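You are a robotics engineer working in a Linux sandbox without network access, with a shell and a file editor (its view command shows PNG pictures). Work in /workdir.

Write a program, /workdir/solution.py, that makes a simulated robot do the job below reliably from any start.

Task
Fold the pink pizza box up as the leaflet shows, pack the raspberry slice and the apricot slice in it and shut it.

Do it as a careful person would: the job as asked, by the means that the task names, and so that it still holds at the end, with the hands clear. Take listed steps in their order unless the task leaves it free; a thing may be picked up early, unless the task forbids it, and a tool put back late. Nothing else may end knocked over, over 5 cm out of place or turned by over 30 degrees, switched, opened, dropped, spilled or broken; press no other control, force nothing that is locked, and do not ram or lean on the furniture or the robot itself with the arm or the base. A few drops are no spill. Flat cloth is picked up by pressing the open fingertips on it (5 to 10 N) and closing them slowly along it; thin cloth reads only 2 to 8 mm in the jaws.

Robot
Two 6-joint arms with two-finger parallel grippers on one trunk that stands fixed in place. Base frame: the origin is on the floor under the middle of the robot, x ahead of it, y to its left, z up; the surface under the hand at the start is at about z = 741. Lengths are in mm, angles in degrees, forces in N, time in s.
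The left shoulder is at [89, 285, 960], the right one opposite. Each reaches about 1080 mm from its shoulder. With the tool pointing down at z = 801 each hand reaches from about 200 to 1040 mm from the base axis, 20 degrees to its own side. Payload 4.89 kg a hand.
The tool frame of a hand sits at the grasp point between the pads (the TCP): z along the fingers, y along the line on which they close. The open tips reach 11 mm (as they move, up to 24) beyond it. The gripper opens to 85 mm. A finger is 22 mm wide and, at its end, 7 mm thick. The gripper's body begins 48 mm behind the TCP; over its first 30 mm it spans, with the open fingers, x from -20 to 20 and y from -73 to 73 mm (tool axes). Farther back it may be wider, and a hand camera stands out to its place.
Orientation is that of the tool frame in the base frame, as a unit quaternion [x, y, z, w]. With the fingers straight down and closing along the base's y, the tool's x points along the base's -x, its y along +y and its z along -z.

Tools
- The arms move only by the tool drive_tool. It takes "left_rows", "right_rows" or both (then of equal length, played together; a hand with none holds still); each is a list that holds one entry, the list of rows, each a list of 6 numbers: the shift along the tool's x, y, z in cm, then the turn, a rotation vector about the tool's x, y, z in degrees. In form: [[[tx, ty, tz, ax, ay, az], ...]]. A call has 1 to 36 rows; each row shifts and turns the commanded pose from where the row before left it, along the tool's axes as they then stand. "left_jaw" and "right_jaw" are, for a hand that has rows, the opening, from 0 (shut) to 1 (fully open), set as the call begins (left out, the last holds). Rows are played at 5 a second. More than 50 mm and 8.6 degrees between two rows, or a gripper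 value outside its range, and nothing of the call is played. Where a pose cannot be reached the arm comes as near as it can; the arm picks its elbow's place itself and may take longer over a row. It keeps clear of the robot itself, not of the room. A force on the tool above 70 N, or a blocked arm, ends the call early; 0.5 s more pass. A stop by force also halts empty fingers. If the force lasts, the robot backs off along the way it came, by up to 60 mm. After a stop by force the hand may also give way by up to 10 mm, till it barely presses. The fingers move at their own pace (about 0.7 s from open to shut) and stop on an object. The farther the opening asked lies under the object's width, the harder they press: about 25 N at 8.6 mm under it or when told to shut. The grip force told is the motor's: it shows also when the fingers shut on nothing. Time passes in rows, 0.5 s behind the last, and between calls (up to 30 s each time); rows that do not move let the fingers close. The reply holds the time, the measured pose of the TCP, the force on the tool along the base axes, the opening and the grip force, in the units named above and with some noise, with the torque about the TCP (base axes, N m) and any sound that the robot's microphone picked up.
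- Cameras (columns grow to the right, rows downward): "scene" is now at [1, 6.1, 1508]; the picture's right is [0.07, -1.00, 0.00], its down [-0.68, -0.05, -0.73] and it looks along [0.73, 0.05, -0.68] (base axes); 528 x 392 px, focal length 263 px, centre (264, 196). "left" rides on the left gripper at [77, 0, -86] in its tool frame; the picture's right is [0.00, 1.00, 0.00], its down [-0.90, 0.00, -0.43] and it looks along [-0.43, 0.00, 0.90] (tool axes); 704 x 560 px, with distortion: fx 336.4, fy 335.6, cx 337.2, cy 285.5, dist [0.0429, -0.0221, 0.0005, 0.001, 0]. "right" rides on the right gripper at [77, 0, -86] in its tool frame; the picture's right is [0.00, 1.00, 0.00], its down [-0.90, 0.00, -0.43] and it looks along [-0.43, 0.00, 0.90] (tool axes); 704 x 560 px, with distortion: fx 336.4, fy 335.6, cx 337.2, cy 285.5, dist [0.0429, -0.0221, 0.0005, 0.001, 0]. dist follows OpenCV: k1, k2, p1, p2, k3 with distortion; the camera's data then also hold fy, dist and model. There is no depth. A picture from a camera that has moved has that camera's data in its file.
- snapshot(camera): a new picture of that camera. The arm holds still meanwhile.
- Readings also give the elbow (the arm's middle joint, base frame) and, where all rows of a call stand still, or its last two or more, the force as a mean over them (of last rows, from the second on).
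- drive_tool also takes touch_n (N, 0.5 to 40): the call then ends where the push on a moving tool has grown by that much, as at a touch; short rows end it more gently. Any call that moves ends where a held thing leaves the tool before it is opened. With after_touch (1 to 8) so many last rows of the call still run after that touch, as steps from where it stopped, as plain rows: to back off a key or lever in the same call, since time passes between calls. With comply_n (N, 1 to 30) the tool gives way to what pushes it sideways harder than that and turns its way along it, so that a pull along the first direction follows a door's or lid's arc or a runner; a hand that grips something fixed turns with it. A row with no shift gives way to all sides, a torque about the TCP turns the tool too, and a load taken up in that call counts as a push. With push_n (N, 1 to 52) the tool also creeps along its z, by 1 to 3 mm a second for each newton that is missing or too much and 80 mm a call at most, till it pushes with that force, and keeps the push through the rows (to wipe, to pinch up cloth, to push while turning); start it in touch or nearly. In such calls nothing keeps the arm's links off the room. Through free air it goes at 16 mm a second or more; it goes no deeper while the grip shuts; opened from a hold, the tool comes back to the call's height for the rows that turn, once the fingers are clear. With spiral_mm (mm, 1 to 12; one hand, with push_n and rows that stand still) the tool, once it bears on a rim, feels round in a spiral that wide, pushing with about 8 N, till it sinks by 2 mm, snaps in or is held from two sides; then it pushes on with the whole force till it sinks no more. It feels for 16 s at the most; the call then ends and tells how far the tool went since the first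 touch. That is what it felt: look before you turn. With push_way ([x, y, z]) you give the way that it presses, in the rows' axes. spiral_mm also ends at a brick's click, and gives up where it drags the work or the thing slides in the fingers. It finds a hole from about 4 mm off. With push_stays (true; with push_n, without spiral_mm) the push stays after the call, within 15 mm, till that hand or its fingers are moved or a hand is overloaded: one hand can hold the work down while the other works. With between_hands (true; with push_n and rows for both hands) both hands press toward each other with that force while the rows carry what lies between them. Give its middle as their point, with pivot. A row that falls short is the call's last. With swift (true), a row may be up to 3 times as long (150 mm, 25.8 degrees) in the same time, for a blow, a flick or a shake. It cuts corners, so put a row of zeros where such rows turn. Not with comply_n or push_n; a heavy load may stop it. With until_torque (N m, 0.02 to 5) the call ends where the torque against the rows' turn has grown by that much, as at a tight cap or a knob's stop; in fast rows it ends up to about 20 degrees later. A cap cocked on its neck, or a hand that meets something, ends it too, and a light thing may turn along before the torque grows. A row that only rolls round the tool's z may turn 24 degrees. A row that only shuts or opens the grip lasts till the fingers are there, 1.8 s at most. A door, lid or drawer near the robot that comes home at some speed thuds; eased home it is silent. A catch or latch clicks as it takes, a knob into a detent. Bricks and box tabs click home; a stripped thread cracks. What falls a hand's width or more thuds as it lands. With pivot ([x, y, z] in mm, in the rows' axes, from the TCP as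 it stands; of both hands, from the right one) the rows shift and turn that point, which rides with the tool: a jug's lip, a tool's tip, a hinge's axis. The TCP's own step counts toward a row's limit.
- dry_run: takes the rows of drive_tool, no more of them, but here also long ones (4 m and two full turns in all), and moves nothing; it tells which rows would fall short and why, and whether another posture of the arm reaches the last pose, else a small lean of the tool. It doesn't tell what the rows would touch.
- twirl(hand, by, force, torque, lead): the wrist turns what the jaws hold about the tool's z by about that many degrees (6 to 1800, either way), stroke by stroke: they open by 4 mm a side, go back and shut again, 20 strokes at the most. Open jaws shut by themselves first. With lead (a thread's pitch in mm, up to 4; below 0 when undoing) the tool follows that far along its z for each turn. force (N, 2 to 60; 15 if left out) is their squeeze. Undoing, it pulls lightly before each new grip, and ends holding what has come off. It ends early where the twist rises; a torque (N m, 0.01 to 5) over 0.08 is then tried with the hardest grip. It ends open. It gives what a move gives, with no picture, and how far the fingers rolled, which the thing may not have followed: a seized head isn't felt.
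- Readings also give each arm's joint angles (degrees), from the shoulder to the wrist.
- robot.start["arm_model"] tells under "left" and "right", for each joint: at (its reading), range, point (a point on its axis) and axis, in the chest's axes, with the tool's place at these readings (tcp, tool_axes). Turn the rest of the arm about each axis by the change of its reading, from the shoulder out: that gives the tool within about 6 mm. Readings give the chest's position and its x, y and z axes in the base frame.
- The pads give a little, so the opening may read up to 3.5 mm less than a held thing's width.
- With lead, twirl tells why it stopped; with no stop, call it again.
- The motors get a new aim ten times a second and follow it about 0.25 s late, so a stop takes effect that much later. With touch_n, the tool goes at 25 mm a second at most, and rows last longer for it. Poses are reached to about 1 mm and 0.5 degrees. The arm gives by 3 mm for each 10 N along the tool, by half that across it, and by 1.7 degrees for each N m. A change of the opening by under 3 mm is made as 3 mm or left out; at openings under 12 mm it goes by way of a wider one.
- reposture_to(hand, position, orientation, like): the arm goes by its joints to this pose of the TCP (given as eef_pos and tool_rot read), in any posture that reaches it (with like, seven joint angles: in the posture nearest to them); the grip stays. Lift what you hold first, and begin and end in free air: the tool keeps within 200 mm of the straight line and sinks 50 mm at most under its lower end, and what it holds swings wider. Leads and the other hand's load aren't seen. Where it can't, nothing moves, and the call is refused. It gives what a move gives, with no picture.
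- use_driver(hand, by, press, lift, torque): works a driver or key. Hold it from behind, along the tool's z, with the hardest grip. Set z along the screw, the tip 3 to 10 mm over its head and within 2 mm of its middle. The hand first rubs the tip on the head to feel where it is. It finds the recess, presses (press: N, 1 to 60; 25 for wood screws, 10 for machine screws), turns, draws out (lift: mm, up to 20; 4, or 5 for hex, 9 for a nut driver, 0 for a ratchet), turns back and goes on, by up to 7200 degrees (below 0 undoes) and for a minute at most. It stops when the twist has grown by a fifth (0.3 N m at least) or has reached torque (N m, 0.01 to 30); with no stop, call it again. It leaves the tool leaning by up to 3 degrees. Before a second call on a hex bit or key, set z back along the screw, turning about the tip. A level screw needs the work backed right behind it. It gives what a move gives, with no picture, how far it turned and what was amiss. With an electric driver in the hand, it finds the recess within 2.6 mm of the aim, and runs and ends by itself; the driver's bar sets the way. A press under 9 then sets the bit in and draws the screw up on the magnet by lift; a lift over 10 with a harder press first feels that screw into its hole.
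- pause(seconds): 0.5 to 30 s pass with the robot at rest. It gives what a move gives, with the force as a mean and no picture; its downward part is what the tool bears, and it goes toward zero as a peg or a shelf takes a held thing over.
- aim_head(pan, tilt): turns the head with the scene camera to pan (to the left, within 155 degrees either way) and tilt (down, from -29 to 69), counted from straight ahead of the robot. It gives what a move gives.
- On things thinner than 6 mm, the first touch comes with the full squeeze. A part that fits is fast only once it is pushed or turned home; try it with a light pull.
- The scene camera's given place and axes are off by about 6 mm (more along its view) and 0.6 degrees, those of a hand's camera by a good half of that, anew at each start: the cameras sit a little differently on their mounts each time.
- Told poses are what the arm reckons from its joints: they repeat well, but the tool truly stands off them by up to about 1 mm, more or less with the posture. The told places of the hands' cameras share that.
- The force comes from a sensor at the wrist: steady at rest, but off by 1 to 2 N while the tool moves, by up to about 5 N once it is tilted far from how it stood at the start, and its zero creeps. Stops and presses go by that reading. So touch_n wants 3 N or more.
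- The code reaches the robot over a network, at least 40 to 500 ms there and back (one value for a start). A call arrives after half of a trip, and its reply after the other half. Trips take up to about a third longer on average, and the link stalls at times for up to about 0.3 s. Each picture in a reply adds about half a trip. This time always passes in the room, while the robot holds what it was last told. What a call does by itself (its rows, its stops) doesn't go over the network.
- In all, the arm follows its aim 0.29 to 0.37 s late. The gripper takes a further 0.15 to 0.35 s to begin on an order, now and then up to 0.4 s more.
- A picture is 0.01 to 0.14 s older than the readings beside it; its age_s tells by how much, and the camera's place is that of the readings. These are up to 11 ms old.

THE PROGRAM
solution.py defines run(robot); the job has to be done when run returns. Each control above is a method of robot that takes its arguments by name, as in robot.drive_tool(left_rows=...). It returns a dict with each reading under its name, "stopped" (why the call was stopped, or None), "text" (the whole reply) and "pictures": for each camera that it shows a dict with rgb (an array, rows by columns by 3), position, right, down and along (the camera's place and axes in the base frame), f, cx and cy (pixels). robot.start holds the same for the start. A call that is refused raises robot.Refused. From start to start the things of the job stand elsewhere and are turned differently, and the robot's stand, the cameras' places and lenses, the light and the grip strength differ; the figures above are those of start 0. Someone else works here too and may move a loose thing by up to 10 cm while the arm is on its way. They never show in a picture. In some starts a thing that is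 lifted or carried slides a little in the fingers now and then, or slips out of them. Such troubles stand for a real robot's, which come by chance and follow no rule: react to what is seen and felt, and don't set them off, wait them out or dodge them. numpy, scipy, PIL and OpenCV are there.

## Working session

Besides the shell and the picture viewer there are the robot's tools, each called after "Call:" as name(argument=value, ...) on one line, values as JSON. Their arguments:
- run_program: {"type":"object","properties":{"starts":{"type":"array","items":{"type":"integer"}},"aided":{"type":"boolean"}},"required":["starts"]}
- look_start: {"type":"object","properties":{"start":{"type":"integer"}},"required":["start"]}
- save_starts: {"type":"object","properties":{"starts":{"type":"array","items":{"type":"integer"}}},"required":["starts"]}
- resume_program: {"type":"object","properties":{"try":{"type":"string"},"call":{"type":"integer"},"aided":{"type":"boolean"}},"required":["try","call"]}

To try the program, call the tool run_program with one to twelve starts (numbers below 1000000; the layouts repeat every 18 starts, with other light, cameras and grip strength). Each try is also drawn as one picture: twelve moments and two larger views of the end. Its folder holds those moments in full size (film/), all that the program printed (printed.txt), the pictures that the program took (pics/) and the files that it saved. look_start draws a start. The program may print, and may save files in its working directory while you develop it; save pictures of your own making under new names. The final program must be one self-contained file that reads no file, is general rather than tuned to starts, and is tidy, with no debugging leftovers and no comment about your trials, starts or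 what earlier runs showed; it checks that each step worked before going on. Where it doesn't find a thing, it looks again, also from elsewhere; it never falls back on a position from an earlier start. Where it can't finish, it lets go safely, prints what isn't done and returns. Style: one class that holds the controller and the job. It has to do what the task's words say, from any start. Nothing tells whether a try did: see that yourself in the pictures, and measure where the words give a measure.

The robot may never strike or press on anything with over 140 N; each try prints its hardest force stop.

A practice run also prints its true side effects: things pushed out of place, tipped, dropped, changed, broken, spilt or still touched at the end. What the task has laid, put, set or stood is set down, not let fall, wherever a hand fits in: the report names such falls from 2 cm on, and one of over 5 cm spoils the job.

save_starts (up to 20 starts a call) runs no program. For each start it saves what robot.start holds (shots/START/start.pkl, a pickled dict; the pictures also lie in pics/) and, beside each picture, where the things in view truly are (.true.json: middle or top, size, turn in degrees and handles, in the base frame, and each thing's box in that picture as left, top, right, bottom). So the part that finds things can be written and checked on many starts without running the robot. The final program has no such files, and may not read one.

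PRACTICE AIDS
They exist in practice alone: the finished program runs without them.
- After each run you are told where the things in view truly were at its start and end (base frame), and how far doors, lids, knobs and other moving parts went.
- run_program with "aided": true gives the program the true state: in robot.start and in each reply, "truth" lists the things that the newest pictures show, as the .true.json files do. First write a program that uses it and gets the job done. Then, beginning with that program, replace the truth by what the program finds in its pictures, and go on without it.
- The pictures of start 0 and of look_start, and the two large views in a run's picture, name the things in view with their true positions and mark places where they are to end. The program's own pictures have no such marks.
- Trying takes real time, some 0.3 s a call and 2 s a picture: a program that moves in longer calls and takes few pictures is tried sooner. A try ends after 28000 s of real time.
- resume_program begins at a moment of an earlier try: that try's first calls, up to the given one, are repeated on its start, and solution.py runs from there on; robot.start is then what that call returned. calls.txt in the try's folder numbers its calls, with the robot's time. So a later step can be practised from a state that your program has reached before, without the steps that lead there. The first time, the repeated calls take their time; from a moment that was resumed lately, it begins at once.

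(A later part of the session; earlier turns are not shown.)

```bash
cd /workdir && ls && wc -l src/* && cat src/d_pack.py
```

```text
my
pics
runs
shots
solution.py
src
src_036
src_041
src_046
src_057
start0
  368 src/a_head.py
  217 src/b_ctrl.py
  434 src/c_job.py
  248 src/d_pack.py
   50 src/dev.py
 1317 total
    # ----- Packing -----

    def slices(self, view, around, reach, inside):
        """Box-frame poses of the slices, inside or outside the box, in a picture of the right camera."""
        found = find_slices(view, self.mount["right"], placed(around, self.box), reach)
        found = [self.in_box_frame(*pose) for pose in found]
        self.note("slices", *[[*middle, *Rotation.from_matrix(axes).as_euler("ZYX", degrees=True)] for middle, axes in found])
        return [(middle, axes) for middle, axes in found
                if 0 < middle[2] < 65 and axes[2, 2] > 0.7 and (abs(middle[:2]).max() <= 75) == inside]

    def loose_slice(self):
        """Search the table for the nearest slice outside the box, and look again from right over it."""
        for spot in ((55, -290), (50, -430), (130, -150), (-50, -200), (130, -350), (-50, -400), (40, -580)):
            middle = np.zeros(3)
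            for height, reach in ((200, 230), (150, 120)):
                view = self.picture_from("right", (*spot, height), tool(0, 10, 180))
                found = self.slices(view, (*spot, 20), reach, inside=False)
                if not found:
                    break
                middle, axes = min(found, key=lambda pose: np.linalg.norm(pose[0] - middle))
                spot = middle[:2]
            else:
                return middle, axes
        raise RuntimeError("a slice was not found")

    def choose_grip(self, middle, axes, place):
        """The hand, and its lean along the slice, that reach both a slice and its place most easily."""
        options = []
        for hand, cost in (("right", 0), ("left", 22)):
            for lean in range(0, 36, 5):
                for flipped in (axes, axes @ turn(z=180)):
                    grip = tool(0, lean, 180)
                    if (self.reaches(hand, middle + (5, 0, 0), flipped @ grip)
                            and self.reaches(hand, place + (5, 0, 0), grip)):
                        outward = flipped[:, 0] @ unit(middle - self.shoulder(hand))
                        options.append((cost + lean - 5 * outward, hand, flipped, grip))
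        if not options:
            raise RuntimeError("a slice lies out of reach")
        return min(options, key=lambda option: option[0])[1:]

    def draw_clear(self, hand, middle, axes, attitude):
        """Draw a slice off the front wall with a light fingertip, if that leaves no room for a finger.

        Tells whether it had to.
        """
        side = np.sign(middle[1] + 66)
        lack = 4.5 + 34 * abs(axes[1, 1]) + FINGER * abs(axes[1, 0]) - abs(middle[1] + 66)
        if lack < 0 or abs(middle[0]) > 100 or middle[2] > 35:
            return False
        top = middle + (SLICE[2] / 2 / axes[2, 2] + dip(attitude)) * UP
        self.hover(hand, [top + 45 * UP] * 5 + [top + 10 * UP], attitude, jaw=0, step=15)
        top = self.feel(hand, top + 5 * UP, -UP, attitude, np.arange(4, 14, 1.0), 2.2)
        tip, _ = self.in_box_frame(self.aim[hand][0] + self.aim[hand][1][:, 2] * tip_length(0), attitude)
        self.move(hand, [tip + (0, side * (lack + 6), 0)], attitude, step=3, rest=2)
        self.note("drawn", lack, self.force(hand))
        self.rise(hand, 70)
        return True

    def pick(self, hand, middle, axes, grip):
        """Take a slice by its long sides, barely squeezing it. Tells whether it is held."""
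        attitude = axes @ grip
        self.rise(hand, 200 if hand == "left" else 110)
        self.hover(hand, [(*middle[:2], self.waypoint(hand)[0][2])],
                   self.reachable(hand, middle + 200 * UP, attitude), jaw=42.5)
        views, pose = [], (placed(middle, self.box), turn(z=self.box[3]) @ axes)
        for offset in (axes @ (15, 30, 0) + 70 * UP, 38 * UP):
            views.append(self.picture_from(hand, self.in_box_frame(*pose)[0] + offset, attitude))
            *pose, match = settle_slice(views, self.mount[hand], *pose)
            if match < 0.72:
                self.note("close", match)
                return False
        found, axes = self.in_box_frame(*pose)
        self.note("close", match, found - middle, found, Rotation.from_matrix(axes).as_euler("ZYX", degrees=True))
        attitude = axes @ grip
        if self.draw_clear(hand, found, axes, attitude):
            return False
        tip = found + axes[:, 2] * (FINGER * abs(grip[2, 0]) - 5.5)
        tip[2] = max(tip[2], 1.5 + FINGER * abs(attitude[2, 0]) + 29 * abs(attitude[2, 1]))
        self.hover(hand, [tip + 24 * axes[:, 2]], attitude, step=15)
        self.move(hand, [tip], attitude, step=6, rest=2)
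        self.note("down", self.force(hand))
        self.move(hand, [tip], attitude, jaw=39, rest=5)
        for opening in (32, 31.5, 31, 30.3, 29.6):
            for jaw in (opening + 3.5, opening):
                self.move(hand, [tip], attitude, jaw=jaw, rest=5)
            self.note("grip", opening, self.width(hand), self.reading[hand + "_gripper_force"], self.force(hand))
            if self.reading[hand + "_gripper_force"] > 0.85 and self.width(hand) < SLICE[1] - 1.4:
                return self.move(hand, [tip + (CARRY - found[2]) * UP], attitude, step=10, carrying=True)
        return False

    def unmoved(self, hand):
        """Whether a hand's camera sees the box where it was last found."""
        _, pose, _, share = fit_box([self.picture(hand)], self.mount[hand], self.box, self.angles)
        self.note("unmoved", share, pose - self.box)
        return share > 0.33 and abs(pose - self.box).max() < 3.5

    def put(self, hand, place, grip):
        """Carry the held slice just over the front wall and set it down. Tells whether it got there."""
        def carry(middle, step=20):
            return self.hover(hand, [middle + level], grip, step=step, carrying=True)

        level = (FINGER * abs(grip[2, 0]) - 5.5) * UP
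        before, over = np.array([0, -120, CARRY]), np.array([*place[:2], CARRY])
        if not carry(before):
            return False
        *pose, match = fit_slice([self.picture(hand)], self.mount[hand], placed(before, self.box),
                                 turn(z=self.box[3]), self.width(hand))
        (middle, axes), (tip, attitude) = self.in_box_frame(*pose), self.waypoint(hand)
        self.note("held", match, middle, Rotation.from_matrix(axes).as_euler("ZYX", degrees=True), self.reading[hand + "_gripper_force"])
        if match > 0.7:  # allow for how the slice hangs between the fingers
            droop = SLICE[0] / 2 * abs(axes[2, 0]) + CARRY - middle[2]
            if np.linalg.norm(middle - before) > 4 or axes[0, 0] < cos(4):
                level, grip = (tip - middle) @ axes, axes.T @ attitude
                slant = self.slant(hand, (before + level, grip), (over + level, grip))
                grip, droop = slant @ grip, SLICE[0] / 2 * abs(slant[2, 0]) + 2
            before[2] = over[2] = CARRY + max(droop, 0)
        for stop in (before, over):
            if not carry(stop):
                return False
            if not self.unmoved(hand):
                if not carry(before):
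                    return False
                self.look("left", OVER_BACK)
                if hand == "right":
                    self.park("left")
                if not (carry(before) and carry(over)):
                    return False
                break
        return carry(place, step=6) and self.holds(hand)

    def pack(self):
        """Move slices till one has been set down, and is seen lying, at each of two places in the box."""
        def lies_at(pose, place):
            return (abs(pose[0] - place) < (16, 8, 10)).all() and abs(pose[1][0, 0]) > cos(8)

        places, laid = [(0, y, CARD + SLICE[2] / 2) for y in (29, -25)], []
        self.park("left")
        for _ in range(12):
            view = self.look("right", (10, -20, 150))
            inside = self.slices(view, places[0], 100, inside=True)
            laid = [place for place in laid if any(lies_at(pose, place) for pose in inside)]
            vacant = np.array([place for place in places if place not in laid])
            if not len(vacant):
                return
            astray = [pose for pose in inside if not any(lies_at(pose, place) for place in laid)]
            middle, axes = max(astray, key=lambda pose: pose[0][2]) if astray else self.loose_slice()
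            hand, axes, grip = self.choose_grip(middle, axes, vacant[0])
            self.note("choice", hand, np.degrees(np.arcsin(abs(grip[2, 0]))))
            if hand == "left":
                self.park("right")
            if self.pick(hand, middle, axes, grip) and self.put(hand, vacant[0], grip):
                self.note("put", self.force(hand), self.reading[hand + "_gripper_force"])
                laid.append(tuple(vacant[0]))
            self.move(hand, [self.waypoint(hand)], jaw=40, rest=6)
            self.rise(hand, 200 if hand == "left" else 110)
            if hand == "left":
                self.park("left")
        raise RuntimeError("the slices could not be packed")

    # ----- Shutting -----

    def lower_lid(self):
        """Bring the lid over and rock it down with the left hand, while the right one tucks its flap in."""
        def behind(back, slope, distance):  # the open hand's front finger on the lid's outer face
            return on_lid(back, slope, distance) + OPEN / 2 * unit((0, 1, -1)), tool(0, 45, 90)

        def rock(lean, y=70.6, z=30):  # its rear finger behind the back wall, the front one on the lid
            return (0, y - OPEN / 2 * cos(lean), z + OPEN / 2 * sin(lean)), tool(0, lean, 90)

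        self.hold_down("right", (0, -76, 38.3), tool(90, 15, -90), OVER_BACK, "back", "lid",
                       force=22, above=90)
        self.hover("left", [((0, 300, 230), tool(0, 30, 90)), ((0, 290, 90), tool(0, 45, 90)),
                            behind(35, 40, 115)], jaw=OPEN)
        self.move("left", [behind(45, 52, 115), behind(60, 70, 112), behind(75, 90, 100),
                           rock(45, 112, 55), rock(45, 98, 29), rock(42, 80), rock(36, 72)], step=12, rest=2)
        self.note("lid", self.force("left"), truth=True)
        tip, attitude = self.waypoint("right")
        self.unpin("right")
        self.hover("right", [tip + (0, -4, 25), tip + (0, -30, 35)], attitude, step=10)
        self.note("left go", self.force("left"), truth=True)
        attitude = self.stance(90, 3)
        self.hover("right", [(0, -108, 58)], attitude)
        self.move("left", [rock(30), rock(25)], step=8, rest=2)
        self.note("rock25", self.waypoint("left")[0], self.force("left"), truth=True)

        def face(y, z):  # the shut fingers' leading edge
            return 0, y - FINGER, z + 7 * abs(attitude[2, 1])

        tuck = [face(-80, 58), face(-70, 53), face(-63, 49), face(-54, 47)]
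        self.move("right", tuck, attitude, step=4, rest=2)
        self.note("flap", self.force("right"), truth=True)
        self.move("left", [rock(22), rock(19), rock(16.5)], step=3, rest=2)
        self.note("rock19", self.waypoint("left")[0], self.force("left"), truth=True)
        self.move("right", [face(-61, 47)], attitude)
        self.move("left", [rock(14)], step=3, rest=2)
        self.note("rock14", self.waypoint("left")[0], self.force("left"), truth=True)
        self.move("right", [face(-90, 60)], attitude, step=10)
        self.move("left", [rock(12), rock(10)], step=3, rest=2)
        self.note("rock10", self.waypoint("left")[0], self.force("left"), truth=True)
        self.move("left", [rock(10, 75, 36), rock(10, 85, 60), rock(10, 150, 160)], step=15)
        self.move("right", [face(-49, 58), face(-49, 40.5)], attitude, step=5, rest=3)
        self.note("flush", self.waypoint("right")[0], self.force("right"), truth=True)
        self.move("right", [face(-49, 60), face(-130, 100)], attitude, step=15)

    def shut(self):
        ajar = [{"back": back, "lid": lid, "flap": 55}
                for back, lid in ((86, 80), (83, 68), (68, 56), (51, 47))]
        for _ in range(3):
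            self.lower_lid()
            self.angles.update({"back": 87, "lid": 92, "flap": 87})
            self.look("left", (35, 170, 130), "lid", attitude=tool(0, 35, 90), otherwise=ajar)
            if self.angles["lid"] > 86:
                return
        raise RuntimeError("the lid does not stay shut")

    # ----- The job -----

    def withdraw(self):
        """Set down and let go of whatever is held, and take both hands clear."""
        for hand in sorted(self.aim, key=lambda hand: self.force(hand)[2]):
            try:
                self.unpin(hand)
                if self.holds(hand):
                    tip, attitude = self.waypoint(hand)
                    if self.width(hand) > SLICE[1] / 2:
                        self.feel(hand, tip, -UP, attitude, np.arange(2, tip[2], 2))
                    self.move(hand, [self.waypoint(hand)], jaw=min(self.width(hand) + 8, OPEN), rest=6)
                self.park(hand)
            except (RuntimeError, self.robot.Refused) as trouble:
                print(f"The {hand} hand could not be taken clear: {trouble}.")

    def work(self):
        steps = [("laying the flat box ready", self.make_room),
                 ("raising the sides", self.fold_sides),
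                 ("turning the ears in", self.fold_ears),
                 ("raising the front wall", self.crease_front),
                 ("locking the front wall", self.fold_front),
                 ("creasing the lid's wings and flap", self.crease_lid),
                 ("raising the back wall", self.raise_lid),
                 ("packing the slices", self.pack),
                 ("shutting the lid", self.shut)]
        for index, (_, step) in enumerate(steps):
            try:
                step()
            except (RuntimeError, self.robot.Refused) as trouble:
                print(f"Stopped: {trouble}. Not done: {', '.join(name for name, _ in steps[index:])}.")
                break
        self.withdraw()
```

```bash
cd /workdir && cat src/a_head.py && cat my/drop.py my/final.py my/full.sh src/dev.py
```

```text
"""Fold the pink pizza box, pack both slices in it and shut it.

Poses are given in the box frame: its origin lies on the table under the middle of the box's
floor, y points from the front wall to the lid and x from the near side to the far one. A
waypoint is a pair of the place between the fingertips and the attitude of the tool.
"""
import re

import cv2
import numpy as np
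from scipy import ndimage
from scipy.optimize import least_squares
from scipy.spatial.transform import Rotation

CARD = 2.8
HALF = CARD / 2
FINGER = 11.0  # half the width of a finger
OPEN = 85.0
SLICE = np.array([110.0, 34.0, 17.0])
CARRY = 60.0  # height of a carried slice's middle
UP = np.array([0.0, 0.0, 1.0])
OTHER = {"left": "right", "right": "left"}
SIDES = ("near side", "far side")
# Stations of the fingertips from which a hand's camera sees the box.
OVER_FRONT, OVER_FLOOR, OVER_BACK, OVER_LID = (20, -90, 170), (35, 55, 200), (-10, 130, 250), (35, 230, 200)
MOUNT_SPREAD = np.array([0.5, 0.5, 0.5, 4, 4, 6])  # of a camera on its mount: degrees, mm


def cos(angle):
    return np.cos(np.radians(angle))


def sin(angle):
    return np.sin(np.radians(angle))


def unit(vector):
    return np.asarray(vector, float) / np.linalg.norm(vector, axis=-1, keepdims=True)


def turn(x=0.0, y=0.0, z=0.0):
    """Matrix of a rotation vector given in degrees."""
    return Rotation.from_rotvec([x, y, z], degrees=True).as_matrix()


def tool(yaw=0.0, lean=0.0, toward=0.0):
    """Fingers down, closing along y, then turned by yaw, with the wrist leaning to a bearing."""
    return turn(-lean * sin(toward), lean * cos(toward)) @ turn(z=yaw) @ np.diag([-1.0, 1, -1])


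def tip_length(opening):
    """How far the fingertips reach beyond the TCP; they swing on a linkage."""
    return np.sqrt(57.5 ** 2 - (opening / 2 - 5.7) ** 2) - 33.7


def dip(attitude):
    """How far the lowest corner of the shut fingertips lies under their middle."""
    return FINGER * abs(attitude[2, 0]) + 7 * abs(attitude[2, 1])


def difference(start, end):
    """The shift in mm and the turn in degrees that lead from one pose to another, in the first's axes."""
    return (end[0] - start[0]) @ start[1], Rotation.from_matrix(start[1].T @ end[1]).as_rotvec(degrees=True)


def subdivide(poses, step):
    """The poses after the first, with so many between them that none lies over step mm from the last."""
    dense = []
    for start, end in zip(poses, poses[1:]):
        shift, swing = difference(start, end)
        count = int(max(np.linalg.norm(shift) / step, np.linalg.norm(swing) / 8)) + 1
        dense += [(start[0] + start[1] @ shift * part, start[1] @ turn(*swing * part))
                  for part in np.linspace(0, 1, count + 1)[1:]]
    return dense


def blank_panels():
    """The flat blank: name -> (parent, point on the crease, way from the crease, outline)."""
    def whole(*half):
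        return list(half) + [(-x, y) for x, y in reversed(half)]

    panels = {
        "floor": (None, (0, 0), (0, 1), whole((81.5, -69), (81.5, 69))),
        "front": ("floor", (0, -69), (0, -1), whole((83, -69), (83.5, -109))),
        "top": ("front", (0, -109), (0, -1), whole((79, -109), (79, -115))),
        "inner": ("top", (0, -115), (0, -1), whole(
            (79, -115), (76.5, -152.7), (62, -152.7), (61, -155.7), (29, -155.7), (28, -152.7))),
        "back": ("floor", (0, 69), (0, 1), whole((82, 69), (82, 108))),
        "lid": ("back", (0, 108), (0, 1), whole((78.2, 108), (78.2, 237))),
        "flap": ("lid", (0, 236.5), (0, 1), whole((72, 236.5), (62, 267.7))),
    }
    for side, sign in (("near", -1), ("far", 1)):
        wall = side + " side"
        for name, parent, crease, way, outline in (
                ("side", "floor", (81.5, 25), (1, 0),
                 [(81.5, -66.5), (121, -66.5), (121, 66.5), (81.5, 66.5)]),
                ("back ear", wall, (102, 66), (0, 1),
                 [(119, 66), (119, 92.5), (109.2, 111.7), (85, 111.7), (85, 66)]),
                ("front ear", wall, (102, -66), (0, -1),
                 [(119, -66), (119, -97.5), (109.2, -116.7), (85, -116.7), (85, -66)]),
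                ("wing", "lid", (77, 190), (1, 0),
                 [(77, 115), (86, 118), (97, 127), (108.5, 149), (108.5, 219), (77, 229)])):
            panels[f"{side} {name}"] = (parent, *(np.multiply(part, (sign, 1))
                                                  for part in (crease, way, outline)))
    return {name: (parent, np.array([*crease, HALF]), np.array([*way, 0.0]),
                   np.array([(*corner, HALF) for corner in outline]))
            for name, (parent, crease, way, outline) in panels.items()}


PANELS = blank_panels()


def folded(name, points, angles):
    """Where points of a panel of the flat blank lie once the creases stand at these angles."""
    while name != "floor":
        parent, crease, way, _ = PANELS[name]
        if angles[name]:
            points = (points - crease) @ turn(angles[name] * way[1], -angles[name] * way[0]).T + crease
        name = parent
    return points


def on_lid(back, slope, distance):
    """A point on the middle line of the lid's outer face; both angles count from the table."""
    return np.array([0, 69 + 39 * cos(back) + distance * cos(slope) + HALF * sin(slope),
                     HALF + 39 * sin(back) + distance * sin(slope) - HALF * cos(slope)])


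def along_outline(outline, spacing):
    """Evenly spaced points on a closed outline, and its direction at each."""
    points, directions = [], []
    for start, end in zip(outline, np.roll(outline, -1, axis=0)):
        count = int(np.linalg.norm(end - start) / spacing)
        points += [start + (end - start) * (i + 0.5) / count for i in range(count)]
        directions += [unit(end - start)] * count
    return np.array(points), np.array(directions)


def placed(points, pose):
    """Box-frame points in the base frame; a pose is x, y, z and yaw."""
    return np.asarray(points, float) @ turn(z=pose[3]).T + pose[:3]


def camera_pose(view, mount):
    """Place and axes of a picture's camera, corrected for how it sits on its mount."""
    axes = np.column_stack([view["right"], view["down"], view["along"]])
    return view["position"] + axes @ mount[3:], axes @ turn(*mount[:3])


def project(view, mount, points):
    """Pixel columns and rows of base-frame points."""
    place, axes = camera_pose(view, mount)
    local = (points - place) @ axes
    x, y = (local[..., i] / np.maximum(local[..., 2], 1) for i in (0, 1))
    k1, k2, p1, p2, k3 = view.get("dist", np.zeros(5))
    r2 = np.minimum(x * x + y * y, 2.0)
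    radial = 1 + r2 * (k1 + r2 * (k2 + r2 * k3))
    x, y = (x * radial + 2 * p1 * x * y + p2 * (r2 + 2 * x * x),
            y * radial + 2 * p2 * x * y + p1 * (r2 + 2 * y * y))
    return np.stack([view["f"] * x + view["cx"], view.get("fy", view["f"]) * y + view["cy"]], -1)


def sample(image, pixels):
    """Interpolated values of a one-channel picture; zero outside it."""
    return ndimage.map_coordinates(image, [pixels[..., 1], pixels[..., 0]], float, order=1)


def classify(view):
    """Add to a picture its colours, taken against the table's, and masks of card and table."""
    level = np.log(cv2.GaussianBlur(np.asarray(view["rgb"], np.float32), (0, 0), 0.8) + 4)
    red, blue, light = level[..., 0] - level[..., 1], level[..., 2] - level[..., 1], level[..., 1]
    table, shade = light > 0, -0.43
    for tolerance in (0.15, 0.08, 0.08):
        alike = (abs(blue - shade) < tolerance) & (abs(red - 0.19) < 0.14) & (light > 4.2)
        if alike.any():
            table, shade = alike, np.median(blue[alike])
    red, blue, light = (channel - np.median(channel[table]) for channel in (red, blue, light))
    return dict(view, red=red, blue=blue, light=light,
                pink=(blue > 0.25) & (red > 0.02) & (light > -1.7),
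                wood=(abs(blue) < 0.18) & (abs(red - 0.03) < 0.14) & (light > -0.9))


def silhouette(view, mount, pose, angles):
    """Points on the box's outline in a picture: panels, flat places and outward directions."""
    place, _ = camera_pose(view, mount)
    mask = np.zeros(view["pink"].shape, np.uint8)
    names, flats, points, normals = [], [], [], []
    for name, (_, _, _, outline) in PANELS.items():
        def world(flat):
            return placed(folded(name, flat, angles), pose)

        for depth in np.linspace(-HALF, HALF, 5):
            corners = np.clip(project(view, mount, world(outline + [0, 0, depth])), -3000, 3000)
            cv2.fillPoly(mask, [np.round(corners * 8).astype(np.int32)], 1, shift=3)
        middle, direction = along_outline(outline, 5)
        for flat in (middle - [0, 0, HALF], middle + [0, 0, HALF]):
            names += [name] * len(flat)
            flats.append(flat)
            points.append(world(flat))
            normals.append(unit(np.cross(world(flat + direction) - points[-1], points[-1] - place)))
    flats, points, normals = (np.vstack(part) for part in (flats, points, normals))
    pixels = project(view, mount, points)
    across = unit(project(view, mount, points + normals) - pixels)
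    ahead, behind = (sample(mask, pixels + side * across) for side in (1.8, -1.8))
    keep = (abs(ahead - behind) > 0.9) & ((pixels > 6) & (pixels < np.array(mask.shape[::-1]) - 7)).all(1)
    normals *= np.sign(behind - ahead)[:, None]
    return np.array(names)[keep], flats[keep], normals[keep] @ turn(z=pose[3])


def fold_all(names, flats, angles):
    points = np.empty_like(flats)
    for name in set(names):
        points[names == name] = folded(name, flats[names == name], angles)
    return points


def find_edges(view, mount, pose, angles, span):
    """Match the expected outline with the picture's borders of card and table, up to span mm off."""
    names, flats, normals = silhouette(view, mount, pose, angles)
    points = fold_all(names, flats, angles)
    pixels = project(view, mount, placed(points, pose))
    across = project(view, mount, placed(points + normals, pose)) - pixels
    scale = np.linalg.norm(across, axis=1, keepdims=True)
    across /= scale
    offsets = np.linspace(-1, 1, 81) * (span * scale + 1.5)

    def profile(channel, shift):
        return sample(view[channel], pixels[:, None] + (offsets + shift)[..., None] * across[:, None])

    border = (profile("pink", -2 - CARD * scale) > 0.5) & (profile("wood", 3.5) > 0.5)
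    drop = (profile("blue", -1.2) - profile("blue", 1.2)) * border
    rows = np.arange(len(pixels))
    best = np.argmax(drop * (1 - 0.3 * np.linspace(-1, 1, 81) ** 2), axis=1)
    near = abs(offsets - offsets[rows, best][:, None]) < 2
    weight = np.maximum(drop - 0.5 * drop[rows, best][:, None], 0) * near + 1e-9
    found = pixels + across * ((weight * offsets).sum(1) / weight.sum(1))[:, None]
    good = drop[rows, best] > 0.1
    in_sight = good | (np.maximum(profile("pink", 0), profile("wood", 0)).mean(1) > 0.7)
    return (names[good], flats[good], found[good], across[good]), in_sight.sum()


def fit_box(views, mount, pose, angles, loose=(), spread=(30, 30, 0.01, 10), mount_spread=1e-3,
            spans=(10, 5, 2, 1)):
    """Fit the box's pose, its loose creases and the camera's mount to outlines in pictures.

    Returns these three and the share of the outline in sight that was matched.
    """
    prior = np.concatenate([pose, mount, [angles[name] for name in loose]])
    spread = np.concatenate([spread, np.broadcast_to(mount_spread, 6), np.full(len(loose), 10.0)])

    def unpack(scaled):
        values = prior + scaled * spread
        return values[4:10], values[:4], {**angles, **dict(zip(loose, values[10:]))}

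    def misses(scaled):
        new_mount, new_pose, new_angles = unpack(scaled)
        parts = []
        for view, ((names, flats, found, across), _) in zip(views, matches):
            pixels = project(view, new_mount, placed(fold_all(names, flats, new_angles), new_pose))
            miss = ((pixels - found) * across).sum(1)
            parts.append(miss / (1 + miss * miss) ** 0.3)
        return np.concatenate(parts + [scaled])

    state = np.zeros(len(prior))
    for span in spans:
        matches = [find_edges(view, *unpack(state), span) for view in views]
        state = least_squares(misses, state, method="lm", xtol=1e-4, ftol=1e-4).x
    matched = sum(len(edges[0]) for edges, _ in matches)
    return (*unpack(state), matched / max(30, sum(count for _, count in matches)))


def search_box(view, mount, pose, angles, distance, yaws):
    """Rough pose of the box from a search all round a guess."""
    steps = np.arange(-distance, distance + 1, 8.0)
    shifts = np.array([(x, y, 0) for x in steps for y in steps])
    best = (-1, pose)
    for yaw in yaws:
        trial = pose + [0, 0, 0, yaw]
        names, flats, normals = (part[::3] for part in silhouette(view, mount, trial, angles))
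        points = fold_all(names, flats, angles)
        inner, outer = (project(view, mount, placed(points + side * normals, trial) + shifts[:, None])
                        for side in (-9, 9))
        score = (sample(view["pink"], inner) * sample(view["wood"], outer)).sum(1)
        if score.max() > best[0]:
            best = (score.max(), trial + [*shifts[score.argmax()], 0])
    return best[1]


def gauge_ear(view, mount, pose, angles, name):
    """The angle of an ear, from where the grey cut edge on its top shows against the card."""
    outline = PANELS[name][3]
    rim = np.vstack([np.linspace(*outline[:2], 12)[3:], np.linspace(*outline[1:3], 9)])

    def contrast(angle):
        lines = folded(name, np.array([rim - 3.5 * UP, rim, rim + 3.5 * UP]), {**angles, name: angle})
        before, on, behind = sample(view["red"], project(view, mount, placed(lines, pose)))
        return (np.minimum(before, behind) - on).mean()

    return max(range(-60, 121, 2), key=contrast)


def lattice():
    """Points on the top of a slice, and whether each shows pastry rather than filling."""
    x, y = np.mgrid[-54:55:1.5, -16.5:17:1.5]
    from_cross = abs(x - 18.2 * np.clip(np.round(x / 18.2), -2, 2))
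    depth = np.max([3.6 - abs(from_cross - 0.8 * abs(y)), abs(x) - 50.3, abs(y) - 13.3], axis=0)
    return (np.stack([x, 0.955 * y, np.full(x.shape, 7.3)], -1),
            np.clip(0.5 + depth / 2.5, 0, 1).astype(np.float32))


LATTICE_POINTS, LATTICE = lattice()


def pastry(view, blur):
    likeness = np.maximum(1 - np.hypot((view["red"] - 0.13) / 0.6, (view["blue"] + 0.23) / 0.8), 0)
    return cv2.GaussianBlur(likeness, (0, 0), blur)


def fit_slice(views, mount, middle, axes, width=SLICE[1]):
    """Fit a slice's lattice to pictures; gives its middle, its axes and the correlation reached."""
    def pose(values):
        return middle + axes @ values[:3], axes @ turn(*values[3:] * (4, 2, 2))

    def mismatch(values):
        place, turned = pose(values)
        points = place + LATTICE_POINTS * (1, width / SLICE[1], 1) @ turned.T
        seen = [sample(image, project(view, mount, points)).ravel() for image, view in zip(images, views)]
        return np.concatenate([(part - part.mean()) / (part.std() + 1e-3) - wanted for part in seen])

    wanted = (LATTICE.ravel() - LATTICE.mean()) / LATTICE.std()
    state = np.zeros(6)
    for blur in (3.5, 1.0):
        images = [pastry(view, blur) for view in views]
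        state = least_squares(mismatch, state + 0.01, x_scale=3.0, xtol=1e-4, ftol=1e-5, max_nfev=40).x
    return (*pose(state), 1 - np.mean(mismatch(state) ** 2) / 2)


def settle_slice(views, mount, middle, axes):
    """The best fit from a guess and from the neighbouring crosses, as the lattice repeats itself."""
    fits = [fit_slice(views, mount, middle + 18 * step * axes[:, 0], axes) for step in range(-2, 3)]
    return max(fits, key=lambda fit: fit[2])


def find_slices(view, mount, around, reach):
    """Middles and axes of the slices in a picture that lie within about reach mm of a place."""
    image = pastry(view, 1.0)
    x, y = np.mgrid[-reach - 54:reach + 54:1.5, -reach - 17:reach + 17:1.5]
    grid = np.stack([x, y, np.full(x.shape, 8.0)], -1)
    peaks = []
    for yaw in range(0, 180, 4):
        points = around + grid @ turn(z=yaw).T
        flat = cv2.remap(image, project(view, mount, points).astype(np.float32), None, cv2.INTER_LINEAR)
        score = cv2.matchTemplate(flat, LATTICE, cv2.TM_CCOEFF) / (LATTICE.var() * LATTICE.size)
        for row, column in np.argwhere((score > 0.15) & (score == ndimage.maximum_filter(score, 9))):
            peaks.append((score[row, column], points[row + 36, column + 11] - 8 * UP, turn(z=yaw)))
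    found = []

    def is_new(place):
        return not any((abs((place - middle) @ axes)[:2] < (80, 26)).all() for middle, axes in found)

    for _, place, axes in sorted(peaks, key=lambda peak: -peak[0])[:80]:
        if is_new(place) and fit_slice([view], mount, place, axes)[2] > 0.6:
            place, axes, match = settle_slice([view], mount, place, axes)
            if match > 0.62 and is_new(place):
                found.append((place, axes))
    return found


import os,sys,pickle,subprocess,re
run,drops=sys.argv[1],sys.argv[2]
b=open(f'/workdir/runs/{run}/state_pack.pkl','rb').read(); c=pickle.loads(b)['clock']
print('call',[l.split()[0] for l in open(f'/workdir/runs/{run}/calls.txt') if re.match(r'\d+ [\d.]+ s',l) and abs(float(l.split()[1])-c)<.06])
subprocess.run(['sh','/workdir/my/build.sh'],input=f"""
class Drop(Dev):
    drops={drops}
    def put(s,hand,place,grip):
        y=s.drops.pop(0) if s.drops else None
        if y is None: return super().put(hand,place,grip)
        level=(FINGER*abs(grip[2,0])-5.5)*UP
        s.hover(hand,[level+(0,-120,CARRY),level+(0,y,CARRY)],grip,step=20); s.note('DROP',y)
def run(robot):
    s=Drop(robot); s.verbose=False; s.restore({b!r})
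    s.stages('pack'); s.stages('pack','shut')
""",text=True)
import re,sys
a,b,c,d=(open(f'/workdir/src/{n}.py').read().strip('\n') for n in('a_head','b_ctrl','c_job','d_pack'))
t=a+'\n\n\n'+b+'\n\n'+c+'\n\n'+d+'\n\n\ndef run(robot):\n    PizzaBoxPacker(robot).work()\n'
t=''.join(l for l in t.splitlines(True) if not re.match(r'\s*(self\.note\(|self\.plan = |moved = )',l))
open(sys.argv[1],'w').write(t); compile(t,'s','exec')
for i,l in enumerate(t.split('\n'),1):
    if len(l)>110: print(i,len(l),l)
print(t.count('\n'),'lines')
sh /workdir/my/build.sh <<F
def run(robot):
    s=Dev(robot); s.loud=dict($1)
    s.stages('make_room','fold_sides','fold_ears','crease_front','fold_front','crease_lid','raise_lid','pack','shut'); s.picture('left'); s.picture('right'); s.note('last'); s.withdraw(); s.picture('scene'); s.shown={}; s.note('END')
F
cd /workdir; python3 -c "import solution"

import sys, pickle, traceback
NAMES={'left side':'nS','right side':'fS','left back ear':'nB','right back ear':'fB','left front ear':'nF','right front ear':'fF','front wall':'front','wall top':'top','inner wall':'inner','back wall':'back','lid':'lid','lid flap':'flap','left lid wing':'nW','right lid wing':'fW'}
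def fmt(x):
    if isinstance(x,(bool,np.bool_,str)) or x is None: return str(x)
    if isinstance(x,dict): return ' '.join(f'{k}={fmt(v)}' for k,v in x.items())
    if isinstance(x,(list,tuple,np.ndarray)): return '['+' '.join(fmt(v) for v in x)+']'
    return f'{round(float(x),2 if 0<x<1 else 1):g}'
class Dev(PizzaBoxPacker):
    def __init__(s,robot):
        sys.stdout=open('log.txt','w',buffering=1); np.set_printoptions(suppress=True,precision=1,linewidth=200)
        super().__init__(robot); s.n=0; s.T={}; s.shown={}; s.fresh=False
    def move(s,hand,path,attitude=None,**k):
        o=k.get('jaw'); o=s.opening[hand] if o is None else o
        sp=[s.spare_reach(hand,placed(t+a[:,2]*(23.5-tip_length(o)),s.box),turn(z=s.box[3])@a) for t,a in (path if attitude is None else [(p,attitude) for p in path])]
        if sp and min(sp)<6: print(fmt(s.reading['clock']),' TIGHT',hand,fmt(min(sp)),[f'{f.name}:{f.lineno}' for f in traceback.extract_stack()[-3:-1]])
        r=super().move(hand,path,attitude,**k)
        if np.linalg.norm(s.force(hand))>30 and 'push_n' not in k: print(fmt(s.reading['clock']),' HARD',hand,fmt(s.force(hand)),[f'{f.name}:{f.lineno}' for f in traceback.extract_stack()[-3:-1]])
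        if not r or 'thud' in s.reading['text']: print(fmt(s.reading['clock']),' LOST',hand,s.reading['stopped'],'thud' in s.reading['text'])
        return r
    def keep(s,r):
        s.T.update({t['name'].replace('pink pizza box','').strip():t for t in r.get('truth',[])}); s.fresh=True
    def picture(s,camera):
        r=s.robot.snapshot(camera=camera); s.n+=1; s.keep(r)
        pickle.dump(dict(view=r['pictures'][camera],truth=dict(s.T),box=s.box,angles=dict(s.angles),mount=s.mount[camera]),open(f'v{s.n:03d}_{camera}.pkl','wb'))
        return classify(r['pictures'][camera])
    def note(s,*a,truth=False):
        if truth and s.T and s.verbose:
            s.keep(s.robot.snapshot(camera='scene')) if s.verbose is True else s.picture(s.verbose)
        x={}
        if s.fresh and '' in s.T:
            s.fresh=False; t=s.T['']; d=np.array([*(turn(z=-s.box[3])@(t['centre']-s.box[:3]))[:2],t['yaw']-s.box[3]])
            if abs(d-s.shown.get('off',0)).max()>1.3: x['OFF']=s.shown['off']=d
            for k,n in NAMES.items():
                if k in s.T and abs(s.T[k]['now']-s.shown.get(k,0))>1: x[n]=s.shown[k]=s.T[k]['now']
        print(fmt(s.reading['clock']),f'v{s.n}' if a[0] in('look','calibrate') else '',*map(fmt,a),'|' if x else '',fmt(x))
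    verbose=True; loud=None
    def mark(s,name):
        st=dict(aim=s.aim,opening=s.opening,mount=s.mount,box=s.box,angles=s.angles,clock=s.reading['clock'])
        pickle.dump(st,open(f'state_{name}.pkl','wb')); print('==',name,s.reading['clock'])
    def stages(s,*names):
        try:
            for n in names:
                if s.loud is not None: s.verbose=s.loud.get(n,False)
                s.mark(n); getattr(s,n)()
            s.mark('end')
        except Exception as e:
            print('FAILED',str(e)[:90],[f'{f.name}:{f.lineno}' for f in traceback.extract_tb(e.__traceback__)][1:]); print(s.reading['text'][:400]); s.picture('left'); s.picture('right')
    def restore(s,path):
        st=pickle.load(open(path,'rb')) if isinstance(path,str) else pickle.loads(path); st.pop('clock'); s.__dict__.update(st); s.keep(s.robot.snapshot(camera='scene'))
```

```bash
cd /workdir && cat src/b_ctrl.py
```

```text
class PizzaBoxPacker:
    """The controller of both arms, and the job."""

    def __init__(self, robot):
        self.robot = robot
        self.reading = robot.start
        self.aim = {hand: self.measured(hand) for hand in ("left", "right")}
        self.opening = {"left": OPEN, "right": OPEN}
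        self.mount = {camera: np.zeros(6) for camera in ("left", "right", "scene")}
        self.box = np.array([0.0, 0.0, 741.0, 0.0])
        self.angles = dict.fromkeys(PANELS, 0.0)
        self.pins = {}

    # ----- Moving and feeling -----

    def measured(self, hand):
        return (np.array(self.reading[hand + "_eef_pos"], float),
                Rotation.from_quat(self.reading[hand + "_tool_rot"]).as_matrix())

    def in_box_frame(self, place, axes):
        back = turn(z=-self.box[3])
        return back @ (place - self.box[:3]), back @ axes

    def shoulder(self, hand):
        place = np.add(self.robot.start["arm_model"][hand]["point"][0], self.robot.start["chest position"])
        return self.in_box_frame(place, np.eye(3))[0]

    def waypoint(self, hand):
        """Where a hand is now."""
        place, axes = self.measured(hand)
        return self.in_box_frame(place + axes[:, 2] * tip_length(self.width(hand)), axes)

    def width(self, hand):
        return self.reading[hand + "_grip_width"]

    def force(self, hand):
        return turn(z=-self.box[3]) @ self.reading[hand + "_force"]

    def holds(self, hand):
        return self.width(hand) > 1.2 and self.reading[hand + "_gripper_force"] > 0.35

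    def move(self, hand, path, attitude=None, jaw=None, step=40, rest=0, carrying=False, **options):
        """Lead the fingertips along waypoints, or along points at one attitude.

        Rows are step mm long at most; rest rows stand still at the end. Gives False, and ends
        there, if a carrying hand loses its load.
        """
        if jaw is not None:
            self.opening[hand] = jaw
            options[hand + "_jaw"] = float(jaw / OPEN)
        goals = [self.aim[hand]]
        for tip, axes in path if attitude is None else [(point, attitude) for point in path]:
            axes = turn(z=self.box[3]) @ axes
            goals.append((placed(tip, self.box) - axes[:, 2] * tip_length(self.opening[hand]), axes))
        ahead = subdivide(goals + goals[-1:] * rest, step)
        while ahead:
            poses = [self.aim[hand], *ahead[:36]]
            rows = [np.append(shift / 10, swing).tolist()
                    for shift, swing in map(difference, poses, poses[1:])]
            self.reading = self.robot.drive_tool(**{hand + "_rows": [rows]}, **options)
            why = "out of reach" if "out of reach" in self.reading["text"] else self.reading["stopped"]
            if not why:
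                self.aim[hand], ahead = poses[-1], ahead[36:]
                continue
            self.aim = {name: self.measured(name) for name in self.aim}
            self.note("EVENT", hand, why[:60], carrying, self.holds(hand))
            if "left the tool" in why:  # also told of card that merely gives way between the fingers
                if carrying and not self.holds(hand):
                    return False
            elif OTHER[hand] + " hand" in why and OTHER[hand] in self.pins:  # a jolt has ended its push
                self.press(OTHER[hand], *self.pins.pop(OTHER[hand]))
            else:
                raise RuntimeError(f"the {hand} arm was held up ({why})")
            played = int(re.search(r"\d+", why)[0])
            ahead = subdivide([self.aim[hand], *(ahead[played:] or ahead[-1:])], step)
        return True

    def hover(self, hand, path, attitude=None, **options):
        """Move to a place in free air, and count further steps from where the hand truly came."""
        done = self.move(hand, path, attitude, rest=1, **options)
        self.aim[hand] = self.measured(hand)
        return done

    def rise(self, hand, height, **options):
        tip, attitude = self.waypoint(hand)
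        tip[2] = max(height, tip[2])
        return self.hover(hand, [tip], self.reachable(hand, tip, attitude), step=25, **options)

    def press(self, hand, point, attitude, force):
        """Bear down on a point and stay so; a little toward the robot, as a loaded arm creeps outward."""
        way = attitude.T @ unit([-0.17, 0, -1])
        self.move(hand, [point + 0.5 * UP], attitude, rest=3,
                  push_n=force, push_way=way.tolist(), push_stays=True)

    def hold_down(self, hand, point, attitude, station, *loose, force=42, above=70):
        """Pin the box to the table with shut fingertips, watched by the other hand from a station."""
        over = np.array([*point[:2], above])
        attitude = self.slant(hand, (point, attitude), (over + 30 * UP, attitude)) @ attitude
        point = point + dip(attitude) * UP
        for _ in range(3):
            self.hover(hand, [over + 30 * UP, over], attitude, jaw=0)
            self.look(OTHER[hand], station, *loose)
            self.hover(hand, [over, point + 6 * UP], attitude)
            free = self.force(hand)
            self.press(hand, point, attitude, force)
            self.look(OTHER[hand], station, *loose)
            off = self.waypoint(hand)[0] - point
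            self.note("hold", hand, off, self.force(hand) - free)
            if (self.force(hand) - free)[2] > force / 2 and (abs(off) < (15, 8, 5)).all():
                self.pins[hand] = point, attitude, force
                return
            self.let_go(hand, above)
        raise RuntimeError("the box could not be held down")

    def unpin(self, hand):
        """Make a pressing hand ready to leave; the first 25 mm of its rise only take its push off."""
        self.pins.pop(hand, None)
        self.aim[hand] = self.measured(hand)

    def let_go(self, hand, height=70):
        self.unpin(hand)
        self.rise(hand, height + 25)

    def park(self, hand):
        """Take a hand up and to its own side, out of the head camera's sight of the table."""
        self.rise(hand, 150)
        place = np.array([430, 560 if hand == "left" else -480, self.box[2] + 260])
        self.hover(hand, [self.in_box_frame(place, tool())])

    def spare_reach(self, hand, tip, axes):
        """How much farther an arm could stretch at base-frame poses of its shut fingertips."""
        model = self.robot.start["arm_model"][hand]
        wrist = tip - 265 * axes[:, 2] - model["point"][0] - self.robot.start["chest position"]
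        distance = np.maximum(np.hypot(wrist[..., 0], wrist[..., 1]), 134)
        bearing = (np.arctan2(wrist[..., 1], wrist[..., 0])
                   + np.arcsin(133 / distance) * (1 if hand == "left" else -1))
        pitch = np.arctan2(axes[0, 2] * np.cos(bearing) + axes[1, 2] * np.sin(bearing), -axes[2, 2])
        return 817 - np.hypot(np.sqrt(distance ** 2 - 133 ** 2) - 100 * np.cos(pitch),
                              wrist[..., 2] - 100 * np.sin(pitch))

    def reaches(self, hand, tip, attitude):
        return self.spare_reach(hand, placed(tip, self.box), turn(z=self.box[3]) @ attitude) > 12

    def slant(self, hand, *waypoints):
        """The least lean toward the box's near side with which a hand reaches all these waypoints."""
        for angle in range(0, 41, 2):
            if all(self.reaches(hand, tip, turn(y=-angle) @ attitude) for tip, attitude in waypoints):
                return turn(y=-angle)
        raise RuntimeError(f"the box is out of the {hand} arm's reach")

    def reachable(self, hand, tip, attitude):
        """An attitude for free air, leaning toward the shoulder as far as the arm's length asks."""
        x, y, _ = unit((self.shoulder(hand) - tip) * (1, 1, 0))
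        for angle in range(0, 61, 3):
            if self.reaches(hand, tip, turn(-angle * y, angle * x) @ attitude):
                return turn(-angle * y, angle * x) @ attitude
        raise RuntimeError(f"a place is out of the {hand} arm's reach")

    # ----- Finding the box -----

    def picture(self, camera):
        return classify(self.robot.snapshot(camera=camera)["pictures"][camera])

    def picture_from(self, hand, tip, attitude):
        self.hover(hand, [tip], self.reachable(hand, tip, attitude))
        return self.picture(hand)

    def table_grid(self):
        """Base-frame points of the table's plane, 4 mm apart."""
        x, y = np.mgrid[200:1300:4, -900:1000:4]
        return np.stack([x, y, np.full(x.shape, self.box[2])], -1)

    def spot_blank(self, view):
        """Pose of the flat blank in a picture of the head camera, or None."""
        grid, mount = self.table_grid(), self.mount["scene"]
        pink = ndimage.binary_opening(sample(view["pink"], project(view, mount, grid)) > 0.5, iterations=2)
        labels, count = ndimage.label(pink)
        if not count:
            return None
        patch = grid[labels == np.bincount(labels[pink]).argmax()]
        long_way = np.linalg.eigh(np.cov(patch[:, :2].T))[1][:, 1]
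        fits = []
        for way in (long_way, -long_way):
            guess = np.array([*(patch.mean(0) - [*(50 * way), 0]), np.degrees(np.arctan2(-way[0], way[1]))])
            guess = search_box(view, mount, guess, self.angles, 48, range(-9, 10, 3))
            _, pose, _, share = fit_box([view], mount, guess, self.angles)
            covered = np.zeros(pink.shape, np.uint8)
            for *_, outline in PANELS.values():
                corners = (placed(outline, pose) - grid[0, 0])[:, 1::-1]
                cv2.fillPoly(covered, [np.round(corners).astype(np.int32)], 1, shift=2)
            fits.append(((covered != pink).sum(), pose, share))
        self.note("ends", [[fit[0], fit[1][3]] for fit in fits], pink.sum() - len(patch))
        _, pose, share = min(fits, key=lambda fit: fit[0])
        return pose if share > 0.7 else None

    def find_blank(self):
        """Find the blank with the head camera, looking about if need be."""
        for pan in (None, 0, 30, -30):
            if pan is not None:
                self.reading = self.robot.aim_head(pan=pan, tilt=45)
            view = self.picture("scene")
            pose = self.spot_blank(view)
            if pose is not None:
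                self.box = pose
                return view
        raise RuntimeError("the flat box was not found")

    def calibrate(self, hand, stations, spread):
        """Learn how a hand's camera sits, and where the blank lies, from pictures at several stations."""
        views = [self.picture_from(hand, *station) for station in stations]
        mount, pose, _, share = fit_box(views, np.zeros(6), self.box, self.angles, (), spread,
                                        MOUNT_SPREAD, (25, 15, 10, 5, 2, 1))
        self.note("calibrate", hand, share, pose, mount)
        if share > 0.78:
            self.mount[hand], self.box = mount, pose
        return share > 0.78
```

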